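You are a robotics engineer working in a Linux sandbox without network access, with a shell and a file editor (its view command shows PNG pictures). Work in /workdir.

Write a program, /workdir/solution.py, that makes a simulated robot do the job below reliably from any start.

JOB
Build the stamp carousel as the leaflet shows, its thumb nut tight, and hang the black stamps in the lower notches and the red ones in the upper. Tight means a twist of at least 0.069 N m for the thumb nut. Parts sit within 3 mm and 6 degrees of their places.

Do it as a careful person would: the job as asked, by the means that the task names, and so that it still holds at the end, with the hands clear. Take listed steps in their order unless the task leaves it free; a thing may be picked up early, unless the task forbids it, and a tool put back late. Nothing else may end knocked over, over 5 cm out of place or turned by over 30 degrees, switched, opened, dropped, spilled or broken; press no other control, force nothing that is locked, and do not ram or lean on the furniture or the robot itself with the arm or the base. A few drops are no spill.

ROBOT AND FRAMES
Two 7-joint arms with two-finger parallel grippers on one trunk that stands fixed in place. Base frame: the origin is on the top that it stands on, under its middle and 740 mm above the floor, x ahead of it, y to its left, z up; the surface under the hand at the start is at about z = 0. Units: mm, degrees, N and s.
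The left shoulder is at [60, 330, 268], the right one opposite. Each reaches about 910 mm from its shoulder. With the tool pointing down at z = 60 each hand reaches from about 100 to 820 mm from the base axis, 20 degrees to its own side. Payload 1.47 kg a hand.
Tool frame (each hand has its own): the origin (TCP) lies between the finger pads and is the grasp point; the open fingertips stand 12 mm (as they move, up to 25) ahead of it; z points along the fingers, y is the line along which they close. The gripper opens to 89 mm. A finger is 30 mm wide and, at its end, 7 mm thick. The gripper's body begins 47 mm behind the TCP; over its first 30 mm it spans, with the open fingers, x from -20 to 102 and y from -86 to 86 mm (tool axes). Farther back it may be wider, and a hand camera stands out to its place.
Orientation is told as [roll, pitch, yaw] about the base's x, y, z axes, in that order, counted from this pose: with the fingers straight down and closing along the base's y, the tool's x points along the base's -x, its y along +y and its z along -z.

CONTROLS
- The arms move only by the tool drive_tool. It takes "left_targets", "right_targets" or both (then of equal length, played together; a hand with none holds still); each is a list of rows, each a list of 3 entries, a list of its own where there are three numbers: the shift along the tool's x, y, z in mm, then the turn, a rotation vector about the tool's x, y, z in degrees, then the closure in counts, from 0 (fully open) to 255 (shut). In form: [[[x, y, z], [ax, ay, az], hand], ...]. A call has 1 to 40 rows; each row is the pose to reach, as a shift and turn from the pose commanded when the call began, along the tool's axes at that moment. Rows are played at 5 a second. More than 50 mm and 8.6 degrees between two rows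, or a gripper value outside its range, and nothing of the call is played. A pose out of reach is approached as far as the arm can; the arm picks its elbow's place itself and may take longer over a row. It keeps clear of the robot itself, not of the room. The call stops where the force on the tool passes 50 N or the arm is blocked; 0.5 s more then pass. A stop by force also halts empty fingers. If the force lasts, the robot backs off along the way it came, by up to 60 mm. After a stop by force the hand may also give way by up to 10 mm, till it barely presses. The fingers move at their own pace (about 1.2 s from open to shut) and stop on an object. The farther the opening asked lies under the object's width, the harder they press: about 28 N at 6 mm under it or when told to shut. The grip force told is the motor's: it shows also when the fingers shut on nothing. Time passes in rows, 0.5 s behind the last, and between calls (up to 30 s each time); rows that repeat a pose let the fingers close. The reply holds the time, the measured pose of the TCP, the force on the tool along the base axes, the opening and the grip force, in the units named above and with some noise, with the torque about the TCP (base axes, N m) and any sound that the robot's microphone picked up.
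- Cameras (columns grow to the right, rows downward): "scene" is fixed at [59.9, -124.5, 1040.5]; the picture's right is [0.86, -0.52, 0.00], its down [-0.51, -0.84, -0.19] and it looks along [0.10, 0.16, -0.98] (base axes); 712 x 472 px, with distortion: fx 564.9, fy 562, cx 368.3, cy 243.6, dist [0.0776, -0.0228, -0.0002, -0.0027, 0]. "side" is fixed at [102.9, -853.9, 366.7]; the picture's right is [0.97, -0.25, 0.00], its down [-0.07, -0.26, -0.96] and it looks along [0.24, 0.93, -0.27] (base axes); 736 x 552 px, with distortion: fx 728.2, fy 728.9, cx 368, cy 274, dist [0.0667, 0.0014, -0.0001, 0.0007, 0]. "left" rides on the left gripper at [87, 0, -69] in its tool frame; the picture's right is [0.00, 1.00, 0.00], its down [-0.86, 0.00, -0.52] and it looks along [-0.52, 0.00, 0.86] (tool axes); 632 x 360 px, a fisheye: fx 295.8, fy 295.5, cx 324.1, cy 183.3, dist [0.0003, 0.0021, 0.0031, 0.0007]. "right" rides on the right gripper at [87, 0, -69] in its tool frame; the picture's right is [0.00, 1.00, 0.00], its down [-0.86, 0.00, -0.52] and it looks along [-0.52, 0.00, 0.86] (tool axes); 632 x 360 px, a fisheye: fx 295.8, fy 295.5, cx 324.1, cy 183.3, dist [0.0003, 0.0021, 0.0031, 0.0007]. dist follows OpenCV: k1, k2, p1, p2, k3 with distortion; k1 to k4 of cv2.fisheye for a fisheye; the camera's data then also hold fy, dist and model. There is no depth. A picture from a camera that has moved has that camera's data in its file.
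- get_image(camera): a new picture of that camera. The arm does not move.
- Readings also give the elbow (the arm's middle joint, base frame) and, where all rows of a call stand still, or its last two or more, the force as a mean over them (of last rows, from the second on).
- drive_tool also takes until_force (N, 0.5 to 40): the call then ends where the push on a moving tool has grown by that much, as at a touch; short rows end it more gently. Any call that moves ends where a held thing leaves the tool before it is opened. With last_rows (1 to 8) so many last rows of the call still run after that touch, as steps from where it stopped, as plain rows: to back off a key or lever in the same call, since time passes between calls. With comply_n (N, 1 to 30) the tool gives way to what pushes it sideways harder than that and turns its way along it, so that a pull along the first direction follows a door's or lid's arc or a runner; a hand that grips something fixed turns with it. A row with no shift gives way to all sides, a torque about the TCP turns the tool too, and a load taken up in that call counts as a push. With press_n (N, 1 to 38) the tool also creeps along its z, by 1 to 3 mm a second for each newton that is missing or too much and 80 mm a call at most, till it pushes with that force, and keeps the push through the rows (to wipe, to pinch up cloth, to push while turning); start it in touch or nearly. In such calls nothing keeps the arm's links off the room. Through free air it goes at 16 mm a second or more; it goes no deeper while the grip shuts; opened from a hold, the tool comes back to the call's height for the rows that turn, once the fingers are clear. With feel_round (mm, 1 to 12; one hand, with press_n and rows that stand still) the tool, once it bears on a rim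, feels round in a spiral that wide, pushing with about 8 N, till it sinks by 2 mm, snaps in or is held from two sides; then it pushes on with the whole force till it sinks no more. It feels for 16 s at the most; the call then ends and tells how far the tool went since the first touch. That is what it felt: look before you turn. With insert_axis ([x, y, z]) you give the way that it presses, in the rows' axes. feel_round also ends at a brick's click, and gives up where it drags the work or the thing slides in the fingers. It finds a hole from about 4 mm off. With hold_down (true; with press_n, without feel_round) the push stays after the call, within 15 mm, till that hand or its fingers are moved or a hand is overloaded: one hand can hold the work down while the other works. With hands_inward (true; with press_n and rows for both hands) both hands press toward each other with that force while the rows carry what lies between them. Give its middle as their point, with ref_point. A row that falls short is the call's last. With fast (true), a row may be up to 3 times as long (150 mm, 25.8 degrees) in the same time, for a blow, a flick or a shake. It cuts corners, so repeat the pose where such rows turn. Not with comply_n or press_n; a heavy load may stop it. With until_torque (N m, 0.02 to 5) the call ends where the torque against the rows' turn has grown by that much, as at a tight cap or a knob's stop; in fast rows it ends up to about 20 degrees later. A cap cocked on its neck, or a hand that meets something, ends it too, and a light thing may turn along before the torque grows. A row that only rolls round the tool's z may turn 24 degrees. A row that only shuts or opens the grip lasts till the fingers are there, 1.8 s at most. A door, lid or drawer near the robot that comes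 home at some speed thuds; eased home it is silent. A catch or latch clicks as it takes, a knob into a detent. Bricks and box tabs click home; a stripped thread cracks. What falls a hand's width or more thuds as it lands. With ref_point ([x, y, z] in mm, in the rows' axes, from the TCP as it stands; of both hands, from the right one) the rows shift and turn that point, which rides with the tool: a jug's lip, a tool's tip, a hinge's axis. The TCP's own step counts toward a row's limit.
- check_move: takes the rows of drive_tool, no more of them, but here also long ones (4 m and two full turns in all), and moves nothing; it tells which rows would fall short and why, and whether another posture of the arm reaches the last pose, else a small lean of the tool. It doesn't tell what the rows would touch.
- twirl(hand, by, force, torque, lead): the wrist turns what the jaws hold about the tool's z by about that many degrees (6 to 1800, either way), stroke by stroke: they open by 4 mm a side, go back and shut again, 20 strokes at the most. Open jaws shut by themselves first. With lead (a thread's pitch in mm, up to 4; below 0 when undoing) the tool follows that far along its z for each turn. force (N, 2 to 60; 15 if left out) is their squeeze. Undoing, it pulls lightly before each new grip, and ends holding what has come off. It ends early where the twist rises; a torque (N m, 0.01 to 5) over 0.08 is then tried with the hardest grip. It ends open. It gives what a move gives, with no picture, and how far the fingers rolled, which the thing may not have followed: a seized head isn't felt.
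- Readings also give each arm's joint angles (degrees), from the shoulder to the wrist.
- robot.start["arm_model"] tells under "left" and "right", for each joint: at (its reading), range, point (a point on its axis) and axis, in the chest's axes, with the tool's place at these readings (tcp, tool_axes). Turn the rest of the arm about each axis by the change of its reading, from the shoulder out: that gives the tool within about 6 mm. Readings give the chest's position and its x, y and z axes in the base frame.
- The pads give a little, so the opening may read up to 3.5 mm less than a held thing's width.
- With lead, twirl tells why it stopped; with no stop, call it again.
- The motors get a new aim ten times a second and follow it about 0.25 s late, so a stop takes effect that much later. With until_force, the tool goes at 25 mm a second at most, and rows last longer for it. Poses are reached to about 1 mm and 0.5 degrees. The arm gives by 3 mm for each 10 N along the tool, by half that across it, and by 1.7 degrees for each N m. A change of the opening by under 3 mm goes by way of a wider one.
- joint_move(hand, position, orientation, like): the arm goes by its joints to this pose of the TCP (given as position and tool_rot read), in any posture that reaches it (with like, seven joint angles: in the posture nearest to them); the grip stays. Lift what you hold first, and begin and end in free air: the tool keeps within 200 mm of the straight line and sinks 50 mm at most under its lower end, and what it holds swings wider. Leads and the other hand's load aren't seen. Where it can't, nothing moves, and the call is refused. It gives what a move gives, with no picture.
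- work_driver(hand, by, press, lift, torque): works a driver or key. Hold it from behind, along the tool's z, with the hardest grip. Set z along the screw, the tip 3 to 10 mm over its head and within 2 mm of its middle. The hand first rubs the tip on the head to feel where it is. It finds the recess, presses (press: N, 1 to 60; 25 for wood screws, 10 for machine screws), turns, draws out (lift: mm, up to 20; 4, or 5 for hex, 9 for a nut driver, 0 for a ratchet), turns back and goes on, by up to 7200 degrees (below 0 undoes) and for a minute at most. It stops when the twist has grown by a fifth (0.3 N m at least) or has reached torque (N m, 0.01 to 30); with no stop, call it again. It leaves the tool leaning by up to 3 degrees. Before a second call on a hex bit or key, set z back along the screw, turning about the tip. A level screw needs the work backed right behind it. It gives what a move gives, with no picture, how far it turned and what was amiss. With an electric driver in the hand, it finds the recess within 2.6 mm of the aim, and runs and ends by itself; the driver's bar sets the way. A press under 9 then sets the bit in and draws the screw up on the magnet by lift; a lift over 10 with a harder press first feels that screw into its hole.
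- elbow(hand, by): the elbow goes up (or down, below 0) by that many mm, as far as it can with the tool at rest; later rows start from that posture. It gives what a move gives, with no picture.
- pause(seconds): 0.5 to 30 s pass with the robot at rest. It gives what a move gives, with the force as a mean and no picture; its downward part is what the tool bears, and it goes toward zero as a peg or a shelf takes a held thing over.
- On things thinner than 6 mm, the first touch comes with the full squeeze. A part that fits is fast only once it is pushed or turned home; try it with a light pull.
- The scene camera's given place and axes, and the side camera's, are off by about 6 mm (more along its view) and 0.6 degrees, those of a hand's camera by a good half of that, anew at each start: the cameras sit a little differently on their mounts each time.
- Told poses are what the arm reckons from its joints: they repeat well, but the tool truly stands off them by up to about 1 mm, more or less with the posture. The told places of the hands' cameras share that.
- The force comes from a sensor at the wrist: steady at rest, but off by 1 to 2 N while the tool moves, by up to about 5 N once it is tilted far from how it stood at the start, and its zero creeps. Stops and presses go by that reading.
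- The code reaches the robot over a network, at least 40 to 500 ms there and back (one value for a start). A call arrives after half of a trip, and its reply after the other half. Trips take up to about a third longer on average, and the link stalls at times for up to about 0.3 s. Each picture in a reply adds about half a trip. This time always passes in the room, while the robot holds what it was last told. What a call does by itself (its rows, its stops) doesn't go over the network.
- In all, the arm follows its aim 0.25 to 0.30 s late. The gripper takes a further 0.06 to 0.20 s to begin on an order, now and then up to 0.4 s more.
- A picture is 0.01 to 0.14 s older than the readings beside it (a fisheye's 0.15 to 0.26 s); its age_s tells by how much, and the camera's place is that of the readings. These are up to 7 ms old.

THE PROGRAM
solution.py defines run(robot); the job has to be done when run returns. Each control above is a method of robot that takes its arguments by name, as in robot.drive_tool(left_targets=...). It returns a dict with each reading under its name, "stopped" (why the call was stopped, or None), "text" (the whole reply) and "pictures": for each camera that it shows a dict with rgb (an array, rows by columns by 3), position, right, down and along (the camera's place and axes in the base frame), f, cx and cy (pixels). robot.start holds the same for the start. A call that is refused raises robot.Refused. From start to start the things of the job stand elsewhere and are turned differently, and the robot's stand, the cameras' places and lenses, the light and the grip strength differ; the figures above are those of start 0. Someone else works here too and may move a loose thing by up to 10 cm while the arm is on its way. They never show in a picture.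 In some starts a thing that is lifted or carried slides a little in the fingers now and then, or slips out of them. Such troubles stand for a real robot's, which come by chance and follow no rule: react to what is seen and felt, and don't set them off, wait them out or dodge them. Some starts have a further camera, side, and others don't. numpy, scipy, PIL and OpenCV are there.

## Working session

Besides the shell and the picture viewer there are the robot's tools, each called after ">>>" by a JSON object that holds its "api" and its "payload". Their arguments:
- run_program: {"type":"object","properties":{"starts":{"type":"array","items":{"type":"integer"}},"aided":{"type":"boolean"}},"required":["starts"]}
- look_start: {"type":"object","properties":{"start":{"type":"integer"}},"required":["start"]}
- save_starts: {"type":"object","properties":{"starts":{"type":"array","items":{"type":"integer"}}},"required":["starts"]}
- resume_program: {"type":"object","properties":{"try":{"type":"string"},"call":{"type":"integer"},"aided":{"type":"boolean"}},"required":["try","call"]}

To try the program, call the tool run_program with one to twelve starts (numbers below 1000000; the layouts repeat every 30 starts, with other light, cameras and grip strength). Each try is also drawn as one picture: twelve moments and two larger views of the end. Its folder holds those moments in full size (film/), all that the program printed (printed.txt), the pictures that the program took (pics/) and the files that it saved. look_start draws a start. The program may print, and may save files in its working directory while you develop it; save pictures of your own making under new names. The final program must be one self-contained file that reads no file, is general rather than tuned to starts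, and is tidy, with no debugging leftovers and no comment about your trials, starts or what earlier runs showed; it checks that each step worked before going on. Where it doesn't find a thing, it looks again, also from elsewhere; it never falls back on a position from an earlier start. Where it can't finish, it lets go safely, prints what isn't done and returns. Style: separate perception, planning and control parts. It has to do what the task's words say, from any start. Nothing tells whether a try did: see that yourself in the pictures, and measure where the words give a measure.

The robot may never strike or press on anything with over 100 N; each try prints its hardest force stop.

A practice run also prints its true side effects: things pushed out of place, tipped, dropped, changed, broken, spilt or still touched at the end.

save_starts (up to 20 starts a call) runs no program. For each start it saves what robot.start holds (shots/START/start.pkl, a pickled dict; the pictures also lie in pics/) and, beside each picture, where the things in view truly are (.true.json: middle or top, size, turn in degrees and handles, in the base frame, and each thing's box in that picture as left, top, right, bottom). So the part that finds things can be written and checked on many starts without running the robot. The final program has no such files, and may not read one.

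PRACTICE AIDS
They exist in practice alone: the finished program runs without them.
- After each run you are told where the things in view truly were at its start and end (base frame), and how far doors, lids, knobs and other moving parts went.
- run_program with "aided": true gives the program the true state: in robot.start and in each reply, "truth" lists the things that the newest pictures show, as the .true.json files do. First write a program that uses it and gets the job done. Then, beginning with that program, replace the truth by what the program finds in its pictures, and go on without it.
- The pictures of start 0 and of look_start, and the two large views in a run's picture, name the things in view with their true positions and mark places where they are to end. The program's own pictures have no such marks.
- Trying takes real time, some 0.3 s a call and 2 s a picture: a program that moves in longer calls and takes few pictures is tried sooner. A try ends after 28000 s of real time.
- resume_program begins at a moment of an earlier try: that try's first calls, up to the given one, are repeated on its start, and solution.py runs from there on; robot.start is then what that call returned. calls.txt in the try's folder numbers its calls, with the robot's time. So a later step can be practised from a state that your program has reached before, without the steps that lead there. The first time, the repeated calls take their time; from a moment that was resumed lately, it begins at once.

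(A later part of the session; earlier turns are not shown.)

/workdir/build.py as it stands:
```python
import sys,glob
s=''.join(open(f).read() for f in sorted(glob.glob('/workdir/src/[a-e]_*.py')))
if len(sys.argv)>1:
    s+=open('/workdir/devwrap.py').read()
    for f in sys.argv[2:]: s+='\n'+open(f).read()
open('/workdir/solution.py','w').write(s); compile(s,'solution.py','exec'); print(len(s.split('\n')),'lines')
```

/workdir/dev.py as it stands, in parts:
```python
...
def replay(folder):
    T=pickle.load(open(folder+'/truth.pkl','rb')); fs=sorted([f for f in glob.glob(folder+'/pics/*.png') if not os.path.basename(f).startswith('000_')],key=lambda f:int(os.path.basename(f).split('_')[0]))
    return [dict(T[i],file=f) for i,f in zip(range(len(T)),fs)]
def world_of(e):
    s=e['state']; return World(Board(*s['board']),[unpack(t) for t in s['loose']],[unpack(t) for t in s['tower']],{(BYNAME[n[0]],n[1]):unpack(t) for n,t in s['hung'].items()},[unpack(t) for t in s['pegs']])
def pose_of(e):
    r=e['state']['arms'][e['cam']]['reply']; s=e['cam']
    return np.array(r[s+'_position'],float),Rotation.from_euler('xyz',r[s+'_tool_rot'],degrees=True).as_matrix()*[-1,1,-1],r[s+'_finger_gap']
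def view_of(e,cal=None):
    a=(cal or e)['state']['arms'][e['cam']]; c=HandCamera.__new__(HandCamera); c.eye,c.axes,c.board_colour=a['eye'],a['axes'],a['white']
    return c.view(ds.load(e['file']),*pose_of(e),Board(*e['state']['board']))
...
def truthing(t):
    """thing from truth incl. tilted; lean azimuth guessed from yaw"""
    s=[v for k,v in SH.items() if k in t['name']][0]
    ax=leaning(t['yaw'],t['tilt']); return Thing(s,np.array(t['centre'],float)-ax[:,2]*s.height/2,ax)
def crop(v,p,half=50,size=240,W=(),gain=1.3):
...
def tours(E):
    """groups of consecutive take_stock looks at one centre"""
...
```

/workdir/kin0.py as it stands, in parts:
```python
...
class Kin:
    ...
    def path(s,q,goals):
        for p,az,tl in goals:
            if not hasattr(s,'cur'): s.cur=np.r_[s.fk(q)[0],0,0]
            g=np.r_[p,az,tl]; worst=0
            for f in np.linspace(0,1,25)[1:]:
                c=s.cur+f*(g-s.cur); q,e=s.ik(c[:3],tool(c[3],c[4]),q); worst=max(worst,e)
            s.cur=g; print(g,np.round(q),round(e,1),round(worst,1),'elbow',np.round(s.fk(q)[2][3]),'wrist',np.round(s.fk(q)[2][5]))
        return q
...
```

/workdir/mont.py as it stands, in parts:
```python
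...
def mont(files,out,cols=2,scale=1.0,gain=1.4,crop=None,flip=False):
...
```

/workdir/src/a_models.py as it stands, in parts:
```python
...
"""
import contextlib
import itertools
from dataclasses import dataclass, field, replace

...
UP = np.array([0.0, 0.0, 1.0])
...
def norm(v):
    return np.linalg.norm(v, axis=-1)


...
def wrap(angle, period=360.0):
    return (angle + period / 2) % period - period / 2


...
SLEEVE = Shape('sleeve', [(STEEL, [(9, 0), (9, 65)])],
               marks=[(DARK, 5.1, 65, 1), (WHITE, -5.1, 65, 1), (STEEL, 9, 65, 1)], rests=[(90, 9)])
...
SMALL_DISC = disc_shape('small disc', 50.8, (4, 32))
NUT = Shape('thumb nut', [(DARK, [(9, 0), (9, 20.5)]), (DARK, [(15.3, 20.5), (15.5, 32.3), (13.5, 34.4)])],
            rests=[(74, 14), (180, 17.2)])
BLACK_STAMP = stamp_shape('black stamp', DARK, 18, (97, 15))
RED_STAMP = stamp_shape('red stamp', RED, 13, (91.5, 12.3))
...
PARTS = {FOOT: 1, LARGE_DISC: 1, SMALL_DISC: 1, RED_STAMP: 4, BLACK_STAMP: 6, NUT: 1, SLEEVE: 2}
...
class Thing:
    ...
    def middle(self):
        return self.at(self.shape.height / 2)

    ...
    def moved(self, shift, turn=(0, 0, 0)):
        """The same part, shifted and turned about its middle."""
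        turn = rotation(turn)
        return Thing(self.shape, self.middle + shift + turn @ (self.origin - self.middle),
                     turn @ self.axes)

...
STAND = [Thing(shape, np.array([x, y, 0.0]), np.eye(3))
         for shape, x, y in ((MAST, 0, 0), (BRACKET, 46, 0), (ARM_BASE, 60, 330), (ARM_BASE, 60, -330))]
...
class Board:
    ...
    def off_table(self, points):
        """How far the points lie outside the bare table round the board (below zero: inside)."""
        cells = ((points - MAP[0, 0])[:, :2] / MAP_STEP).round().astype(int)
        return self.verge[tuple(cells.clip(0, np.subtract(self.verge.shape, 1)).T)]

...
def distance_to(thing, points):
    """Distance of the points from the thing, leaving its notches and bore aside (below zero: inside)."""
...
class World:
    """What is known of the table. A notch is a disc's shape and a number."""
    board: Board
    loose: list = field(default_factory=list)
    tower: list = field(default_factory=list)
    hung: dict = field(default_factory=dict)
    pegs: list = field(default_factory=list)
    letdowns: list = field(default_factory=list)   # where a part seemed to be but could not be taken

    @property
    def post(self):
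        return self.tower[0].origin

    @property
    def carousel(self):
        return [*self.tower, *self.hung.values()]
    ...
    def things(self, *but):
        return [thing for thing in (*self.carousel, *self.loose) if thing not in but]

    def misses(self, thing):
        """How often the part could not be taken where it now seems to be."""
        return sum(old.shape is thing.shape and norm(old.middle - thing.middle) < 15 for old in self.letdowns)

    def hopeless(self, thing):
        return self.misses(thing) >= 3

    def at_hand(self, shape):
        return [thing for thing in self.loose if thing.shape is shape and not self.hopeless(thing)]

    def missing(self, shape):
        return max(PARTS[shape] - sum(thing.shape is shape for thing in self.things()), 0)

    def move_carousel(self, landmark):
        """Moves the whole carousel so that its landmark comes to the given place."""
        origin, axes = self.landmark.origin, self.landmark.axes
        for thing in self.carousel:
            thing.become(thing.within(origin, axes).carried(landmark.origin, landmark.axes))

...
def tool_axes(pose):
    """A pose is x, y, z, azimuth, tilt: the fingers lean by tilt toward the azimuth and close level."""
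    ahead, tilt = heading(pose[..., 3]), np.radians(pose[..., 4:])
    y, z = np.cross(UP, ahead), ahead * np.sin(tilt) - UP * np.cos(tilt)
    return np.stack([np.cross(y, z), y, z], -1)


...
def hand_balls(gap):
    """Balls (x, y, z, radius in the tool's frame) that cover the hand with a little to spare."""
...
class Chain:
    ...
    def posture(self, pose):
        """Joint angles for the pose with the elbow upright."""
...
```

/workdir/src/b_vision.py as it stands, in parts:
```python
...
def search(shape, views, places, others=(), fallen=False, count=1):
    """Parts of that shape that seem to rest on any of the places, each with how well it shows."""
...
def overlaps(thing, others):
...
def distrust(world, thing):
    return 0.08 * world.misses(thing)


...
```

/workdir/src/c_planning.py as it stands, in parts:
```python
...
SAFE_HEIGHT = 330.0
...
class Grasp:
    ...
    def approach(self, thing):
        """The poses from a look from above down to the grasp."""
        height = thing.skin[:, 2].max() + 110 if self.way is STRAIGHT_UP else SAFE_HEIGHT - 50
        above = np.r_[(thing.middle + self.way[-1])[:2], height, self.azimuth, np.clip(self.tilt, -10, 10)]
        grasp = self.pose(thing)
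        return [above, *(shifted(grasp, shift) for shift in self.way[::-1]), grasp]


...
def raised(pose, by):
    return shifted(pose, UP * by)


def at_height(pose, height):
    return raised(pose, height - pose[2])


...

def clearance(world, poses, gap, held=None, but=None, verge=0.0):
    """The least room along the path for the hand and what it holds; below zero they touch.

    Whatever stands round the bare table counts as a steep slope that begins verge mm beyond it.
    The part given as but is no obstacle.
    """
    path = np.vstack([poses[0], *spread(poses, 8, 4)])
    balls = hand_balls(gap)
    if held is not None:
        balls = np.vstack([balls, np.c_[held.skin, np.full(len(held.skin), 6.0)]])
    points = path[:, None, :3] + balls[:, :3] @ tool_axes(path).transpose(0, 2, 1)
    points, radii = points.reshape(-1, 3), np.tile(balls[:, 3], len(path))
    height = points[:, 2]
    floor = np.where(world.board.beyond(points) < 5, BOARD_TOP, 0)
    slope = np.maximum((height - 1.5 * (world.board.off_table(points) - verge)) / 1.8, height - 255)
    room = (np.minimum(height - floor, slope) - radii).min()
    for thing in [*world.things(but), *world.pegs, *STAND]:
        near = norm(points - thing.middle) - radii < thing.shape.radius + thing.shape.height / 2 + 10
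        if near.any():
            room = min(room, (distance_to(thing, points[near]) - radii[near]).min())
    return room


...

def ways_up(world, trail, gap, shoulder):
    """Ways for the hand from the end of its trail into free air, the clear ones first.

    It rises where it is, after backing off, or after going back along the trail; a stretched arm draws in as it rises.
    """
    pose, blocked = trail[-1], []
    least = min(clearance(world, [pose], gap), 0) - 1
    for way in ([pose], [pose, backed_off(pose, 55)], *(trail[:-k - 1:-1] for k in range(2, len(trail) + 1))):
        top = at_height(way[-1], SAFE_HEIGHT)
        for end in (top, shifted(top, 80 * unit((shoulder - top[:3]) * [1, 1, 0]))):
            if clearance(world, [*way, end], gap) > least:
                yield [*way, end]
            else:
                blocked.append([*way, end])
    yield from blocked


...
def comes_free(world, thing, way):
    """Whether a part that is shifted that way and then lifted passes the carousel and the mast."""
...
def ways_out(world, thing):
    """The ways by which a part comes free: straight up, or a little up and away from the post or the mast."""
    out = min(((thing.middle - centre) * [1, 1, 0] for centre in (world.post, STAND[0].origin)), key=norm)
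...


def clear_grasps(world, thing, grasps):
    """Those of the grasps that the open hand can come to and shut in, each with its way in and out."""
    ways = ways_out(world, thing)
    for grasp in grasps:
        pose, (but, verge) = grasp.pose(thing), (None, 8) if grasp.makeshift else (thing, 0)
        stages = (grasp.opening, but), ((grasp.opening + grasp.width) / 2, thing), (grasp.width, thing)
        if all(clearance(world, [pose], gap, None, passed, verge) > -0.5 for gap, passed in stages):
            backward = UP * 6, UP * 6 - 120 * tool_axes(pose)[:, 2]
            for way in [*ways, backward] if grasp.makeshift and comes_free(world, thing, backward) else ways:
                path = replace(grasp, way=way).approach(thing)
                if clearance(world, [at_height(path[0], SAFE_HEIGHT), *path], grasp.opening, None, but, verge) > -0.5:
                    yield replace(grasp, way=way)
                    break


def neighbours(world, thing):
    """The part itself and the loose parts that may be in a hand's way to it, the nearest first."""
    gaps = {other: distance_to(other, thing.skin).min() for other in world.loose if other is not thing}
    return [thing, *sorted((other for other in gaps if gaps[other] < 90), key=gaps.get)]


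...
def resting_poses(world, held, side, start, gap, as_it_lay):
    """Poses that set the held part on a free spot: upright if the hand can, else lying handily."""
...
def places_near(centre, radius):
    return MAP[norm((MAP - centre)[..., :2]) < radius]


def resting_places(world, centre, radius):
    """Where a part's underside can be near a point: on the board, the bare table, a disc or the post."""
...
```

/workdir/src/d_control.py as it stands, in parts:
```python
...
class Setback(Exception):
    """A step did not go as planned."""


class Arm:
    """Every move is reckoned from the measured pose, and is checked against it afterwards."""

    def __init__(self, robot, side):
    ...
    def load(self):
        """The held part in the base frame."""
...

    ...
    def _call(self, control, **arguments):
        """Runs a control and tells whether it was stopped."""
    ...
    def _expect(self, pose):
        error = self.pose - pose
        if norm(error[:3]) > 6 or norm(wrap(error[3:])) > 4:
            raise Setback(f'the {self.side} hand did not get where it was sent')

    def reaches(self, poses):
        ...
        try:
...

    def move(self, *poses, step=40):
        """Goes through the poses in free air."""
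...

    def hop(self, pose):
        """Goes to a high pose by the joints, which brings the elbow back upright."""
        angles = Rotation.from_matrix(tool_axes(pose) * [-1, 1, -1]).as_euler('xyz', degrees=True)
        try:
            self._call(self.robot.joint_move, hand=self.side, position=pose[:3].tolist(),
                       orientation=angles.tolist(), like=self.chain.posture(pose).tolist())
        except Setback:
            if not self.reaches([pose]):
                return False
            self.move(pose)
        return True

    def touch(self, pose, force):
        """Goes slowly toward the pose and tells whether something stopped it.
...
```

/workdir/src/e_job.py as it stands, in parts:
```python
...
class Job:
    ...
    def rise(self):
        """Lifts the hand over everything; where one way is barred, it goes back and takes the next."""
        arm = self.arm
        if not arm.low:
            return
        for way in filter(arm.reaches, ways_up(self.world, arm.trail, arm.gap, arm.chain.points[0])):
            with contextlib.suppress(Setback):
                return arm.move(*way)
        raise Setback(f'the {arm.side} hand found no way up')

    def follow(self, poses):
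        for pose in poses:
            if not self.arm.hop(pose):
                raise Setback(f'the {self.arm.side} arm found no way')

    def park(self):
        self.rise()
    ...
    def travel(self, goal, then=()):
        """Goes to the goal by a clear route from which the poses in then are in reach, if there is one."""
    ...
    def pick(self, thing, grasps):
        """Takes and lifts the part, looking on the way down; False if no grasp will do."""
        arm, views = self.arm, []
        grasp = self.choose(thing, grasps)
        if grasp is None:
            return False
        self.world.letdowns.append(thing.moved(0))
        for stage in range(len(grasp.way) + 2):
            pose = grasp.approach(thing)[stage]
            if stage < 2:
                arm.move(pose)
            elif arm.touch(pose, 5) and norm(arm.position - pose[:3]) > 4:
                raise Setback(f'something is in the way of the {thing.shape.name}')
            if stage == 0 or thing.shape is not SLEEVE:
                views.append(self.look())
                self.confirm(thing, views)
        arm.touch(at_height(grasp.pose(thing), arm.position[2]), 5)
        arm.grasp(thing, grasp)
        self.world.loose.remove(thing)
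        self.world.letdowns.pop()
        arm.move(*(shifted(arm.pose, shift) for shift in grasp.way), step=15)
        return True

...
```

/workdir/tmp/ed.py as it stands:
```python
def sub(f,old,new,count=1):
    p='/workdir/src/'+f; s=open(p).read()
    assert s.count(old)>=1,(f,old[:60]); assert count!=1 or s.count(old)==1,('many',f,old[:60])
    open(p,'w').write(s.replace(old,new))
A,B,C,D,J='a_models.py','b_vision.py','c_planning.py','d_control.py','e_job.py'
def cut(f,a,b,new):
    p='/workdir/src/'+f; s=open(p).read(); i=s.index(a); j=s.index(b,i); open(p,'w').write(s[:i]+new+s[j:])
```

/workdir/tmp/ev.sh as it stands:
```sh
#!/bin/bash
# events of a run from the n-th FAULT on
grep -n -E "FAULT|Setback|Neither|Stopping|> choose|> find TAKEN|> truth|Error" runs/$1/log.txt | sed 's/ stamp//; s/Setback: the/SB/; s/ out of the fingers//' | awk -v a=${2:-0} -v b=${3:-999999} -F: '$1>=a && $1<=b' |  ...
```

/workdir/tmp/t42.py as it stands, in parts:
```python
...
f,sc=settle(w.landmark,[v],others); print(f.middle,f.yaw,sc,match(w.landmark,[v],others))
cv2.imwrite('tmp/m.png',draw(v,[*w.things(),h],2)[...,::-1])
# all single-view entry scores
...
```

```bash
cd /workdir && export OMP_NUM_THREADS=1; cat > tmp/t45.py <<'E'
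import sys; sys.path.insert(0,"."); from dev import *
s=int(sys.argv[1]); p=np.array(eval(sys.argv[2]),float); E=replay(f'runs/029_start{s}'); ims=[]; n=0
for g in tours(E):
    e=E[g[0]]; tr=[t for t in e['truth'] if norm(np.array(t['centre'])-p)<7]
    if not tr or norm(pose_of(e)[0][:2]-p[:2])>float(sys.argv[3]): continue
    w=world_of(e); sh=truthing(tr[0]).shape; V=[view_of(E[i]) for i in g]
    R=search(sh,V,places_near(p,30)+UP*(8 if p[2]>19 else 0),w.things(),True)
    print(g,pose_of(e)[0].round(),'off',w.board.off_table(p[None]),[(t.middle.round(),round(t.lean),round(sc,2)) for t,sc in R[:2]],'inworld',[t.middle.round() for t in w.loose if norm(t.middle-p)<25])
    if n<2: ims+=[crop(v,p,90,300,[R[0][0]] if R else []) for v in V]
    n+=1
    if n>3: break
mont(ims,'tmp/m.png',cols=3,gain=1,scale=1)
E
python3 tmp/t45.py 66 "(37,-186,15)" 200; cp tmp/m.png tmp/m2.png; python3 tmp/t45.py 62 "(291,228,23)" 120;  sed -n '/^.*> choose red stamp 332,182,17 lean 87 az 179 az/,+15p' runs/029_start62/log.txt | sed 's/ q [-0-9,]*//' | cut -c1-140 | tail -6; sed -n 1640,1657p runs/029_start62/log.txt | sed 's/ q [-0-9,]*//' | cut -c1-140 | grep -v -E "IMAGE|score"
```

```text
[97] [ 130. -272.  290.] off [-80.4] [(array([  36., -187.,   15.]), 97, np.float64(0.5)), (array([  36., -187.,   15.]), 97, np.float64(0.5))] inworld []
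[111, 112, 113] [202. -88. 290.] off [-80.4] [(array([  37., -187.,   15.]), 97, np.float64(0.59)), (array([  37., -187.,   15.]), 97, np.float64(0.59))] inworld []
[145] [ 130. -272.  290.] off [-80.4] [(array([  36., -187.,   15.]), 98, np.float64(0.52)), (array([  36., -187.,   15.]), 98, np.float64(0.52))] inworld []
[149, 150, 151] [130. -12. 290.] off [-80.4] [(array([  36., -187.,   14.]), 97, np.float64(0.64)), (array([  36., -187.,   15.]), 97, np.float64(0.64))] inworld []
[199, 200, 201] [344. 182. 290.] off [-156.05] [(array([290., 228.,  20.]), 99, np.float64(0.74)), (array([289., 228.,  20.]), 98, np.float64(0.74))] inworld []
[206, 207, 208] [304. 183. 291.] off [-156.05] [(array([291., 230.,  22.]), 98, np.float64(0.74)), (array([291., 230.,  21.]), 98, np.float64(0.74))] inworld []
[213, 214, 215] [304. 183. 290.] off [-156.05] [(array([290., 230.,  20.]), 98, np.float64(0.74)), (array([290., 230.,  20.]), 98, np.float64(0.74))] inworld []
[220, 221, 222] [304. 184. 291.] off [-156.05] [(array([292., 232.,  20.]), 98, np.float64(0.73)), (array([292., 232.,  20.]), 98, np.float64(0.73))] inworld []
  # confirm red s e=0.4,1.5,-0.2 l89/91
1312 2089.4 r drive until_force=5 304.4,183.2,71.6,-181.1,-45.1 F 0.8,-0.3,1.0 Tz 0.06 g 45.2 STOP
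1313 2090.6 r drive until_force=5 306.0,182.9,70.8,-181.2,-45.6 F 1.0,-0.6,1.6 Tz 0.07 g 45.2 STOP
1314 2091.8 r drive until_force=5 305.9,182.9,70.8,-181.3,-45.5 F 0.8,-0.8,1.4 Tz 0.09 g 45.2 STOP
Setback: something is in the way of the red stamp.
1316 2094.5 r drive 304.4,182.9,69.7,-181.3,-45.5 F 0.4,-0.7,-0.1 Tz 0.11 g 57.2 
1531 2411.0 r drive 326.6,-9.5,330.2,-249.8,-5.0 F 0.9,-0.4,0.1 Tz 0.04 g 88.7 
1532 2414.4 r joint 330.5,99.8,330.4,-120.0,10.0 F 0.4,-0.4,0.4 Tz 0.04 g 88.7 
1534 2416.7 r drive 330.5,99.7,330.3,-120.0,10.0 F 0.5,-0.4,0.0 Tz 0.04 g 44.8 
1535 2417.6 r drive 330.5,99.7,330.3,-120.0,10.0 F 0.4,-0.4,0.2 Tz 0.04 g 44.8 
  > choose red stamp 330,99,41 lean 0 az 0 az -120 tilt 15 h 56 open 45  way 0,0,40
1536 2419.1 r drive 330.1,99.5,183.0,-120.0,10.0 F 1.0,-0.2,0.1 Tz 0.03 g 44.8 
  # confirm red s e=-0.0,0.3,-0.4
1539 2421.9 r drive 331.8,100.5,121.8,-120.0,15.1 F 0.9,0.2,0.0 Tz 0.03 g 44.8 
  # confirm red s e=0.1,0.6,-0.4
1542 2424.8 r drive until_force=5 331.9,101.4,114.1,-120.0,15.1 F 0.6,-0.3,0.7 Tz 0.01 g 44.8 STOP
1543 2425.9 r drive until_force=5 331.9,101.9,114.1,-120.1,14.9 F 0.4,-0.4,0.8 Tz 0.02 g 44.8 STOP
Setback: something is in the way of the red stamp.
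```

View /workdir/tmp/m2.png

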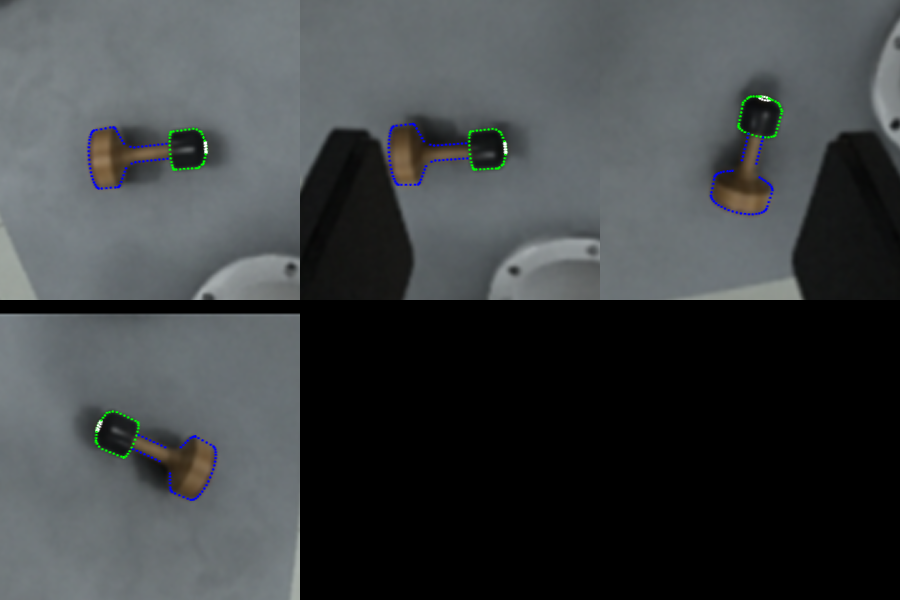

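```bash
cd /workdir && export OMP_NUM_THREADS=1; cat > tmp/t46.py <<'E'
import sys; sys.path.insert(0,"."); from dev import *
# collect candidates (true and false) of the fallen search
out=[]; runs=sorted(glob.glob('runs/029_start*')+glob.glob('runs/025_start*'))[int(sys.argv[1])::2]
SEEN=0.4
for r in runs:
    E=replay(r); done=[]
    for g in tours(E):
        e=E[g[-1]]; w=world_of(e); tr={tuple(x['centre']):x for i in g for x in E[i]['truth']}; tr=list(tr.values())
        if not w.tower: continue
        w.loose=[t for t in w.loose if t.lean<3 and min(norm(t.middle-x['centre']) for x in tr)<4 or norm((t.middle-pose_of(e)[0])[:2])>330]
        p=pose_of(e)[0]; round_=abs(p[2]-190)<5; c=w.post if round_ else p*[1,1,0]
        key=(round(c[0]/40),round(c[1]/40),round_,len(w.hung),len(w.tower),str(sorted(x['centre'] for x in tr if x['tilt']>3)))
        if key in done: continue
        done.append(key); V=None
        for sh in (BLACK_STAMP,RED_STAMP,NUT,SLEEVE,SMALL_DISC):
            if not w.missing(sh): continue
            V=V or [view_of(E[i]) for i in g]
            for t,sc in search(sh,V,resting_places(w,c,170),w.things(),True,2):
                if overlaps(t,w.things()+STAND): continue
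                same=[x for x in tr if truthing(x).shape is sh]; x=min(same,key=lambda x:norm(t.middle-x['centre'])) if same else None
                d=norm(t.middle-x['centre']) if x else 999
                out.append(dict(run=r,g=g,thing=(sh.name,t.origin,t.axes),score=sc,d=d,tilt=x and x['tilt'],others=[(o.shape.name,o.origin,o.axes) for o in w.things()]))
    pickle.dump(out,open(f'tmp/cand{sys.argv[1]}.pkl','wb'))
print('done',len(out))
E
(python3 tmp/t46.py 0 > tmp/o1.txt 2>&1 &); (python3 tmp/t46.py 1 > tmp/o2.txt 2>&1 &) ; python3 - <<'E'
import sys; sys.path.insert(0,"."); from dev import *
E=replay('runs/029_start62'); e=[e for e in E if e['n']<1542][-1]; w=world_of(e)
print([(n[0].name[:1],n[1],t.middle.round()) for n,t in w.hung.items()]); print([(t.shape.name[:3],t.middle.round(),round(t.lean)) for t in w.loose])
P=np.array([331.9,101.9,114.1,-120,15.]); B=hand_balls(45); pts=P[:3]+B[:,:3]@tool_axes(P).T
print([(o.shape.name[:5],round((distance_to(o,pts)-B[:,3]).min(),1)) for o in w.things() if (distance_to(o,pts)-B[:,3]).min()<15])
print([(x['name'][:5],x['centre']) for x in e['truth'] if norm(np.array(x['centre'][:2])-[330,80])<70])
E
tmp/ev.sh 029_start62 | grep -E "TAKEN.*black" | cut -c1-100
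```

```text
[('l', 4, array([267., -42.,  82.])), ('l', 0, array([386., -44.,  82.])), ('l', 1, array([386.,  23.,  82.])), ('l', 2, array([329.,  59.,  82.])), ('l', 3, array([268.,  27.,  82.])), ('s', 0, array([364., -10., 165.]))]
[('bla', array([349.,  34.,  24.]), 99), ('red', array([  83., -148.,   11.]), 90), ('red', array([333., 183.,  18.]), 88), ('red', array([330.,  99.,  41.]), 0)]
[('large', np.float64(2.4)), ('black', np.float64(9.5))]
[('black', [329.0, 58.0, 82.0]), ('red r', [330.0, 99.0, 41.0])]
383:  > find TAKEN 0.81 402,-134,41 black e=-0.2,1.0,-0.4
484:  > find TAKEN 0.71 413,43,20 black e=0.1,1.7,-3.0 l94/97
610:  > find TAKEN 0.65 249,-138,20 black e=-0.2,1.0,-2.9 l97/97
728:  > find TAKEN 0.81 354,191,20 black e=-0.3,1.1,-2.7 l96/97
785:  > find TAKEN 0.74 432,-188,22 black e=0.7,0.2,-0.7 l99/97
838:  > find TAKEN 0.75 427,-196,41 black e=0.3,1.2,-0.4
976:  > find TAKEN 0.86 349,34,24 black e=20.3,-24.4,-58.4 l99/0
```

```bash
cd /workdir && tmp/ev.sh 029_start69 | grep -v "lean 0 az 0 az .* way 0,0,40" | grep -v truth | awk 'NR>8' | head -40 | cut -c1-130; echo; tmp/ev.sh 029_start89 | grep -v "lean 0 az 0 az .* way 0,0,40" | grep -B6 -m1 "no place" | cut -c1-150
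```

```text
547:  > find TAKEN 0.65 119,-263,14 black e=-0.4,0.2,-0.5 l97/97
620:FAULT drop black hang>travel 6
622:SB black slipped.
633:  > find TAKEN 0.83 290,-284,41 black e=0.3,0.3,-0.4
717:  > find TAKEN 0.91 411,-176,41 red s e=-0.0,0.7,-0.4
730:  > choose black 117,-263,13 lean 98 az 123 None
763:  > choose black 117,-263,13 lean 98 az 123 None
770:SB left hand did not get where it was sent.
797:  > choose black 117,-262,13 lean 98 az 124 None
830:  > choose black 117,-262,13 lean 98 az 124 None
837:SB left hand did not get where it was sent.
862:  > choose black 117,-262,13 lean 97 az 124 None
895:  > choose black 117,-262,13 lean 97 az 124 None
902:SB left hand did not get where it was sent.
926:  > choose black 117,-262,13 lean 97 az 124 None
959:  > choose black 117,-262,13 lean 97 az 124 None
966:SB left hand did not get where it was sent.
990:  > choose black 117,-262,13 lean 97 az 124 None
1023:  > choose black 117,-262,13 lean 97 az 124 None
1030:SB left hand did not get where it was sent.
1054:  > choose black 116,-261,13 lean 96 az 124 None
1087:  > choose black 116,-261,13 lean 96 az 124 None
1094:SB left hand did not get where it was sent.
1118:  > choose black 117,-262,13 lean 97 az 124 None
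1151:  > choose black 117,-262,13 lean 97 az 124 None
1158:SB left hand did not get where it was sent.
1184:  > choose black 117,-261,13 lean 97 az 124 None
1217:  > choose black 117,-261,13 lean 97 az 124 None
1224:SB left hand did not get where it was sent.
1293:  > find TAKEN 0.72 341,35,26 black e=23.0,-24.6,-56.5 l103/0
1312:  > choose black 341,35,26 lean 103 az -32 None
1313:Neither hand can take the black as it seems to lie.
1344:  > choose black 341,35,26 lean 103 az -32 None
1345:Neither hand can take the black as it seems to lie.
1376:  > choose black 341,35,26 lean 103 az -32 None
1377:Neither hand can take the black as it seems to lie.
1430:FAULT drop red hang>travel 18
1432:SB red slipped.
1547:  > find TAKEN 0.69 116,-263,14 black e=-0.5,0.4,-0.6 l96/97
1610:  > choose black 116,-263,14 lean 96 az 125 None

741:  > choose black 309,-290,22 lean 98 az -149 None
745:  > choose black 309,-290,22 lean 98 az -149 az -149 tilt 0 h 6 open 50 MAKESHIFT way 0,0,40
777:  > find TAKEN 0.70 373,-332,22 black e=0.1,0.2,-1.3 l94/97
782:  > truth [('black', [460.0, 20.0, 15.0], 97, -79.0), ('black', [373.0, -332.0, 23.0], 97, -55.0)]
793:  > choose black 373,-332,22 lean 94 az -149 None
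797:  > choose black 373,-332,22 lean 94 az -149 az -329 tilt 37 h 56 open 45  way 0,0,40
936:SBre is no place for the black.
```

```bash
cd /workdir && S='s/ q [-0-9,]*//; s/head pan, tilt: \[[^]]*\]//; s/hand would fall short: row [0-9, ]*//'; sed -n '726,734p;761,770p' runs/029_start69/log.txt | sed "$S" | cut -c1-190; echo; sed -n '808,818p' runs/029_start89/log.txt | sed "$S" | cut -c1-190;  sed -n '818,936p' runs/029_start89/log.txt | grep -o "(row [0-9]*: [^;]*" | sed 's/row [0-9]*//' | sort | uniq -c; grep -E "^(79[7-9]|80[0-9]) " runs/029_start89/log.txt | head -0; sed -n '797,812p' runs/029_start89/log.txt | grep drive | tail -1; tmp/ev.sh 029_start69 | grep -v truth | tail -12 | cut -c1-120
```

```text
   score fit_carousel large 0.89
   score fit_carousel large 0.89
  # measure_carousel foot e=0.1,1.3,0.2 | large e=0.1,0.3,0.0 y0.7 | small e=0.1,0.3,0.0 y0.3
691 1351.8 r drive 317.5,-8.1,329.5,-249.9,-4.8 F -0.2,0.3,0.6 Tz 0.01 g 88.7 
  > choose black stamp 117,-263,13 lean 98 az 123 None
692 1356.3 r joint 89.8,-219.9,330.1,-57.1,10.1 F -0.5,0.5,1.3 Tz 0.03 g 88.7 
693 check NO right (row 4: the arm would meet the robot's body; short by 58.0 mm and 0.0 degrees; no clear posture reaches the last pose from here)
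694 check NO right (row 8: the arm would meet the robot's body; short by 58.0 mm and 0.0 degrees; no clear posture reaches the last pose from here)
695 check NO right (row 3: the arm would meet the robot's body; short by 67.0 mm and 0.0 degrees; no clear posture reaches the last pose from here)
722 check NO right (row 2: the arm would meet the robot's body; short by 56.0 mm and 0.0 degrees; another posture of the arm reaches the last pose)
723 check NO right (row 7: the arm would meet the robot's body; short by 81.0 mm and 0.0 degrees; another posture of the arm reaches the last pose)
  > choose black stamp 117,-263,13 lean 98 az 123 None
724 1373.5 r joint 400.3,-330.0,349.8,-119.9,0.1 F 0.1,0.9,0.8 Tz 0.01 g 88.7 
725 1376.1 r joint 368.8,-867.3,349.9,-120.0,-0.3 F 0.0,0.4,0.9 Tz 0.01 g 88.7 
726 1378.5 l joint 373.5,866.7,350.6,119.8,0.1 F 0.1,0.6,0.0 Tz -0.01 g 44.3 
727 1381.2 l joint 400.7,330.0,349.8,120.0,-0.0 F -0.5,0.4,0.1 Tz 0.0 g 44.3 
728 joint_move REFUSED it found no way there; nothing moved
730 1388.8 l drive 97.0,-206.2,331.4,298.1,9.7 F -0.6,0.4,-0.3 Tz 0.0 g 44.3  left hand out of reach, approached as far as the arm can: row 23 (row 23: the arm would meet the robot's body; s
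Setback: the left hand did not get where it was sent.

752 1272.4 r drive until_force=5 351.5,-344.8,37.7,-329.0,37.6 F -0.7,0.1,0.4 Tz -0.06 g 44.3 
754 IMAGE 120 hang>fetch>rearrange>pick
   score confirm black 0.79
   score confirm black 0.78
  # confirm black e=-0.2,0.2,-0.4 l97/97
755 1274.9 r drive until_force=5 351.4,-344.6,37.8,-329.0,37.2 F -0.9,0.3,0.2 Tz -0.08 g 44.3 
756 1277.3 r drive 351.2,-344.3,37.7,-328.5,37.2 F -1.0,0.2,0.2 Tz -0.08 g 23.6 
757 1278.6 r drive 350.8,-344.3,78.2,-328.5,36.8 F -0.7,0.1,0.4 Tz -0.06 g 23.6 
758 check NO right (row 1: the arm would meet the robot's body; short by 26.0 mm and 0.0 degrees; another posture of the arm reaches the last pose)
759 check NO right (row 1: the arm would meet the robot's body; short by 26.0 mm and 0.0 degrees; another posture of the arm reaches the last pose)
760 check NO right (row 1: the arm would meet the robot's body; short by 26.0 mm and 0.0 degrees; another posture of the arm reaches the last pose)
    118 (: the arm would meet the robot's body
752 1272.4 r drive until_force=5 351.5,-344.8,37.7,-329.0,37.6 F -0.7,0.1,0.4 Tz -0.06 g 44.3 q -13,-11,4,171,112,26,33 
2058:  > find TAKEN 0.79 309,-229,18 red s e=-0.2,0.3,-2.6 l92/91
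2074:  > choose red 309,-229,18 lean 92 az -30 None
2078:  > choose red 309,-229,18 lean 92 az -30 az -30 tilt -50 h 56 open 45  way 0,0,40
2110:  > find TAKEN 0.87 334,-248,41 red s e=-0.1,0.6,-0.4
2126:  > choose red 334,-248,41 lean 0 az 0 az -180 tilt 15 h 56 open 45  way 0,0,40
2149:FAULT drop red hang>travel 0
2151:SB red slipped.
2162:  > find TAKEN 0.73 285,-229,19 red s e=0.2,0.9,-1.6 l93/91
2176:  > choose red 285,-229,19 lean 93 az 159 None
2180:  > choose red 285,-229,19 lean 93 az 159 az -201 tilt -51 h 56 open 45  way 0,0,40
2212:  > find TAKEN 0.93 293,-220,41 red s e=-0.3,1.0,-0.4
2228:  > choose red 293,-220,41 lean 0 az 0 az -180 tilt 15 h 56 open 45  way 0,0,40
```

```bash
cd /workdir && cat > tmp/e17.py <<'E'
from ed import *
sub(A,"    letdowns: list = field(default_factory=list)   # where a part seemed to be but could not be taken",
      "    letdowns: list = field(default_factory=list)   # parts that could not be taken, each with the grasp tried")
cut(A,"    def misses(self, thing):","    def move_carousel",'''    def misses(self, thing):
        """The grasps that failed at the part where it now seems to be; None stands for finding no grasp."""
        return [grasp for old, grasp in self.letdowns if old.shape is thing.shape and norm(old.middle - thing.middle) < 15]

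    def hopeless(self, thing):
        return thing in self.loose and len(self.misses(thing)) >= 3

    def at_hand(self, shape):
        return [thing for thing in self.loose if thing.shape is shape and not self.hopeless(thing)]

    def missing(self, shape):
        """How many such parts are unaccounted for; one that cannot be taken may have been a mirage."""
        return max(PARTS[shape] - sum(thing.shape is shape and not self.hopeless(thing) for thing in self.things()), 0)

''')
sub(B,"0.08 * world.misses(thing)","0.08 * len(world.misses(thing))")
# planning
sub(C,"def clearance(world, poses, gap, held=None, but=None, verge=0.0):","def clearance(world, poses, gap, held=None, but=None, verge=0.0, margin=0.0):")
sub(C,"    The part given as but is no obstacle.\n","    Things count as larger by the margin; the part given as but is no obstacle.\n")
sub(C,"(distance_to(thing, points[near]) - radii[near]).min())","(distance_to(thing, points[near]) - radii[near]).min() - margin)")
cut(C,"def clear_grasps(","def neighbours(",'''def clear_grasps(world, thing, grasps):
    """Those of the grasps that the open hand can come to and shut in, each with its way in and out."""
    ways, failed = ways_out(world, thing), [grasp for grasp in world.misses(thing) if grasp]
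    for grasp in grasps:
        if any(abs(wrap(grasp.azimuth - old.azimuth)) < 20 and abs(grasp.tilt - old.tilt) < 10 for old in failed):
            continue
        pose, but = grasp.pose(thing), None if grasp.makeshift else thing
        leeway = {'verge': 8} if grasp.makeshift else {'margin': 3 if thing in world.loose else 0}
        stages = (grasp.opening, but), ((grasp.opening + grasp.width) / 2, thing), (grasp.width, thing)
        if all(clearance(world, [pose], gap, None, passed, **leeway) > -0.5 for gap, passed in stages):
            backward = UP * 6, UP * 6 - 120 * tool_axes(pose)[:, 2]
            for way in [*ways, backward] if grasp.makeshift and comes_free(world, thing, backward) else ways:
                path = replace(grasp, way=way).approach(thing)
                if clearance(world, [at_height(path[0], SAFE_HEIGHT), *path], grasp.opening, None, but, **leeway) > -0.5:
                    yield replace(grasp, way=way)
                    break


''')
sub(C,"def ways_up(world, trail, gap, shoulder):","def ways_up(world, trail, gap, held, shoulder):")
sub(C,"least = min(clearance(world, [pose], gap), 0) - 1","least = min(clearance(world, [pose], gap, held), 0) - 1")
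sub(C,"if clearance(world, [*way, end], gap) > least:","if clearance(world, [*way, end], gap, held) > least:")
sub(J,"ways_up(self.world, arm.trail, arm.gap, arm.chain.points[0])","ways_up(self.world, arm.trail, arm.gap, arm.held, arm.chain.points[0])")
sub(J,"""            with contextlib.suppress(Setback):
                return arm.move(*way)
""","""            try:
                return arm.move(*way)
            except Blocked:
                continue
""")
sub(A,"import contextlib\n","")
sub(D,'''    """A step did not go as planned."""
''','''    """A step did not go as planned."""


class Blocked(Setback):
    """The hand did not get where it was sent."""
''')
sub(D,"raise Setback(f'the {self.side} hand did not get where it was sent')","raise Blocked(f'the {self.side} hand did not get where it was sent')")
sub(D,"""        try:
            self._call(self.robot.joint_move, hand=self.side, position=pose[:3].tolist(),
                       orientation=angles.tolist(), like=self.chain.posture(pose).tolist())
        except Setback:
            if not self.reaches([pose]):
                return False
            self.move(pose)
        return True
""","""        with contextlib.suppress(Setback):
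            self._call(self.robot.joint_move, hand=self.side, position=pose[:3].tolist(),
                       orientation=angles.tolist(), like=self.chain.posture(pose).tolist())
            return True
        with contextlib.suppress(Blocked):
            if self.reaches([pose]):
                self.move(pose)
                return True
        return False
""")
sub(A,"import itertools\n","import contextlib\nimport itertools\n")
sub(J,"self.world.letdowns.append(thing.moved(0))","self.world.letdowns.append((thing.moved(0), grasp))")
sub(J,"        world.letdowns.append(thing.moved(0))","        world.letdowns.append((thing.moved(0), None))")
sub(J,"""        arm = self.arm
        for pose in itertools.islice(resting_poses(self.world, arm.held, arm.side, arm.pose, arm.gap, arm.makeshift), 30):
            if self.travel(raised(pose, 40), [pose]):
                break
        else:
            raise Setback(f'there is no place for the {arm.held.shape.name}')
""","""        arm = self.arm
        for pose in itertools.islice(resting_poses(self.world, arm.held, arm.side, arm.pose, arm.gap, arm.makeshift), 30):
            if self.travel(raised(pose, 40), [pose]):
                break
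        else:
            self.rise()
            raise Setback(f'there is no way to a free spot with the {arm.held.shape.name}')
""")
E
cd tmp && python3 e17.py; cd ..; python3 build.py >/dev/null; cat tmp/o1.txt tmp/o2.txt; sleep 420; cat tmp/o1.txt tmp/o2.txt; python3 -c "
import pickle
for k in (0,1):
    c=pickle.load(open(f'tmp/cand{k}.pkl','rb')); print(len(c),c[-1]['run'])"
```

```text
135 runs/025_start14
118 runs/025_start29
```

```bash
cd /workdir && ls && tail -3 tmp/o1.txt tmp/o2.txt; ps aux | grep t46 | head; wc -l src/*.py; cat tmp/t46.py
```

```text
build.py
cam0.py
dev.py
devwrap.py
ds.py
fit0.py
k1.py
kin0.py
lib0.py
mont.py
pics
runs
shots
solution.py
src
start0
tmp
agent     8076  0.0  0.0   4320  2636 ?        S    20:08   0:00 grep t46
  415 src/a_models.py
  468 src/b_vision.py
  409 src/c_planning.py
  171 src/d_control.py
  541 src/e_job.py
 2004 total
import sys; sys.path.insert(0,"."); from dev import *
# collect candidates (true and false) of the fallen search
out=[]; runs=sorted(glob.glob('runs/029_start*')+glob.glob('runs/025_start*'))[int(sys.argv[1])::2]
SEEN=0.4
for r in runs:
    E=replay(r); done=[]
    for g in tours(E):
        e=E[g[-1]]; w=world_of(e); tr={tuple(x['centre']):x for i in g for x in E[i]['truth']}; tr=list(tr.values())
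        if not w.tower: continue
        w.loose=[t for t in w.loose if t.lean<3 and min(norm(t.middle-x['centre']) for x in tr)<4 or norm((t.middle-pose_of(e)[0])[:2])>330]
        p=pose_of(e)[0]; round_=abs(p[2]-190)<5; c=w.post if round_ else p*[1,1,0]
        key=(round(c[0]/40),round(c[1]/40),round_,len(w.hung),len(w.tower),str(sorted(x['centre'] for x in tr if x['tilt']>3)))
        if key in done: continue
        done.append(key); V=None
        for sh in (BLACK_STAMP,RED_STAMP,NUT,SLEEVE,SMALL_DISC):
            if not w.missing(sh): continue
            V=V or [view_of(E[i]) for i in g]
            for t,sc in search(sh,V,resting_places(w,c,170),w.things(),True,2):
                if overlaps(t,w.things()+STAND): continue
                same=[x for x in tr if truthing(x).shape is sh]; x=min(same,key=lambda x:norm(t.middle-x['centre'])) if same else None
                d=norm(t.middle-x['centre']) if x else 999
                out.append(dict(run=r,g=g,thing=(sh.name,t.origin,t.axes),score=sc,d=d,tilt=x and x['tilt'],others=[(o.shape.name,o.origin,o.axes) for o in w.things()]))
    pickle.dump(out,open(f'tmp/cand{sys.argv[1]}.pkl','wb'))
print('done',len(out))tail: option used in invalid context -- 3
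```

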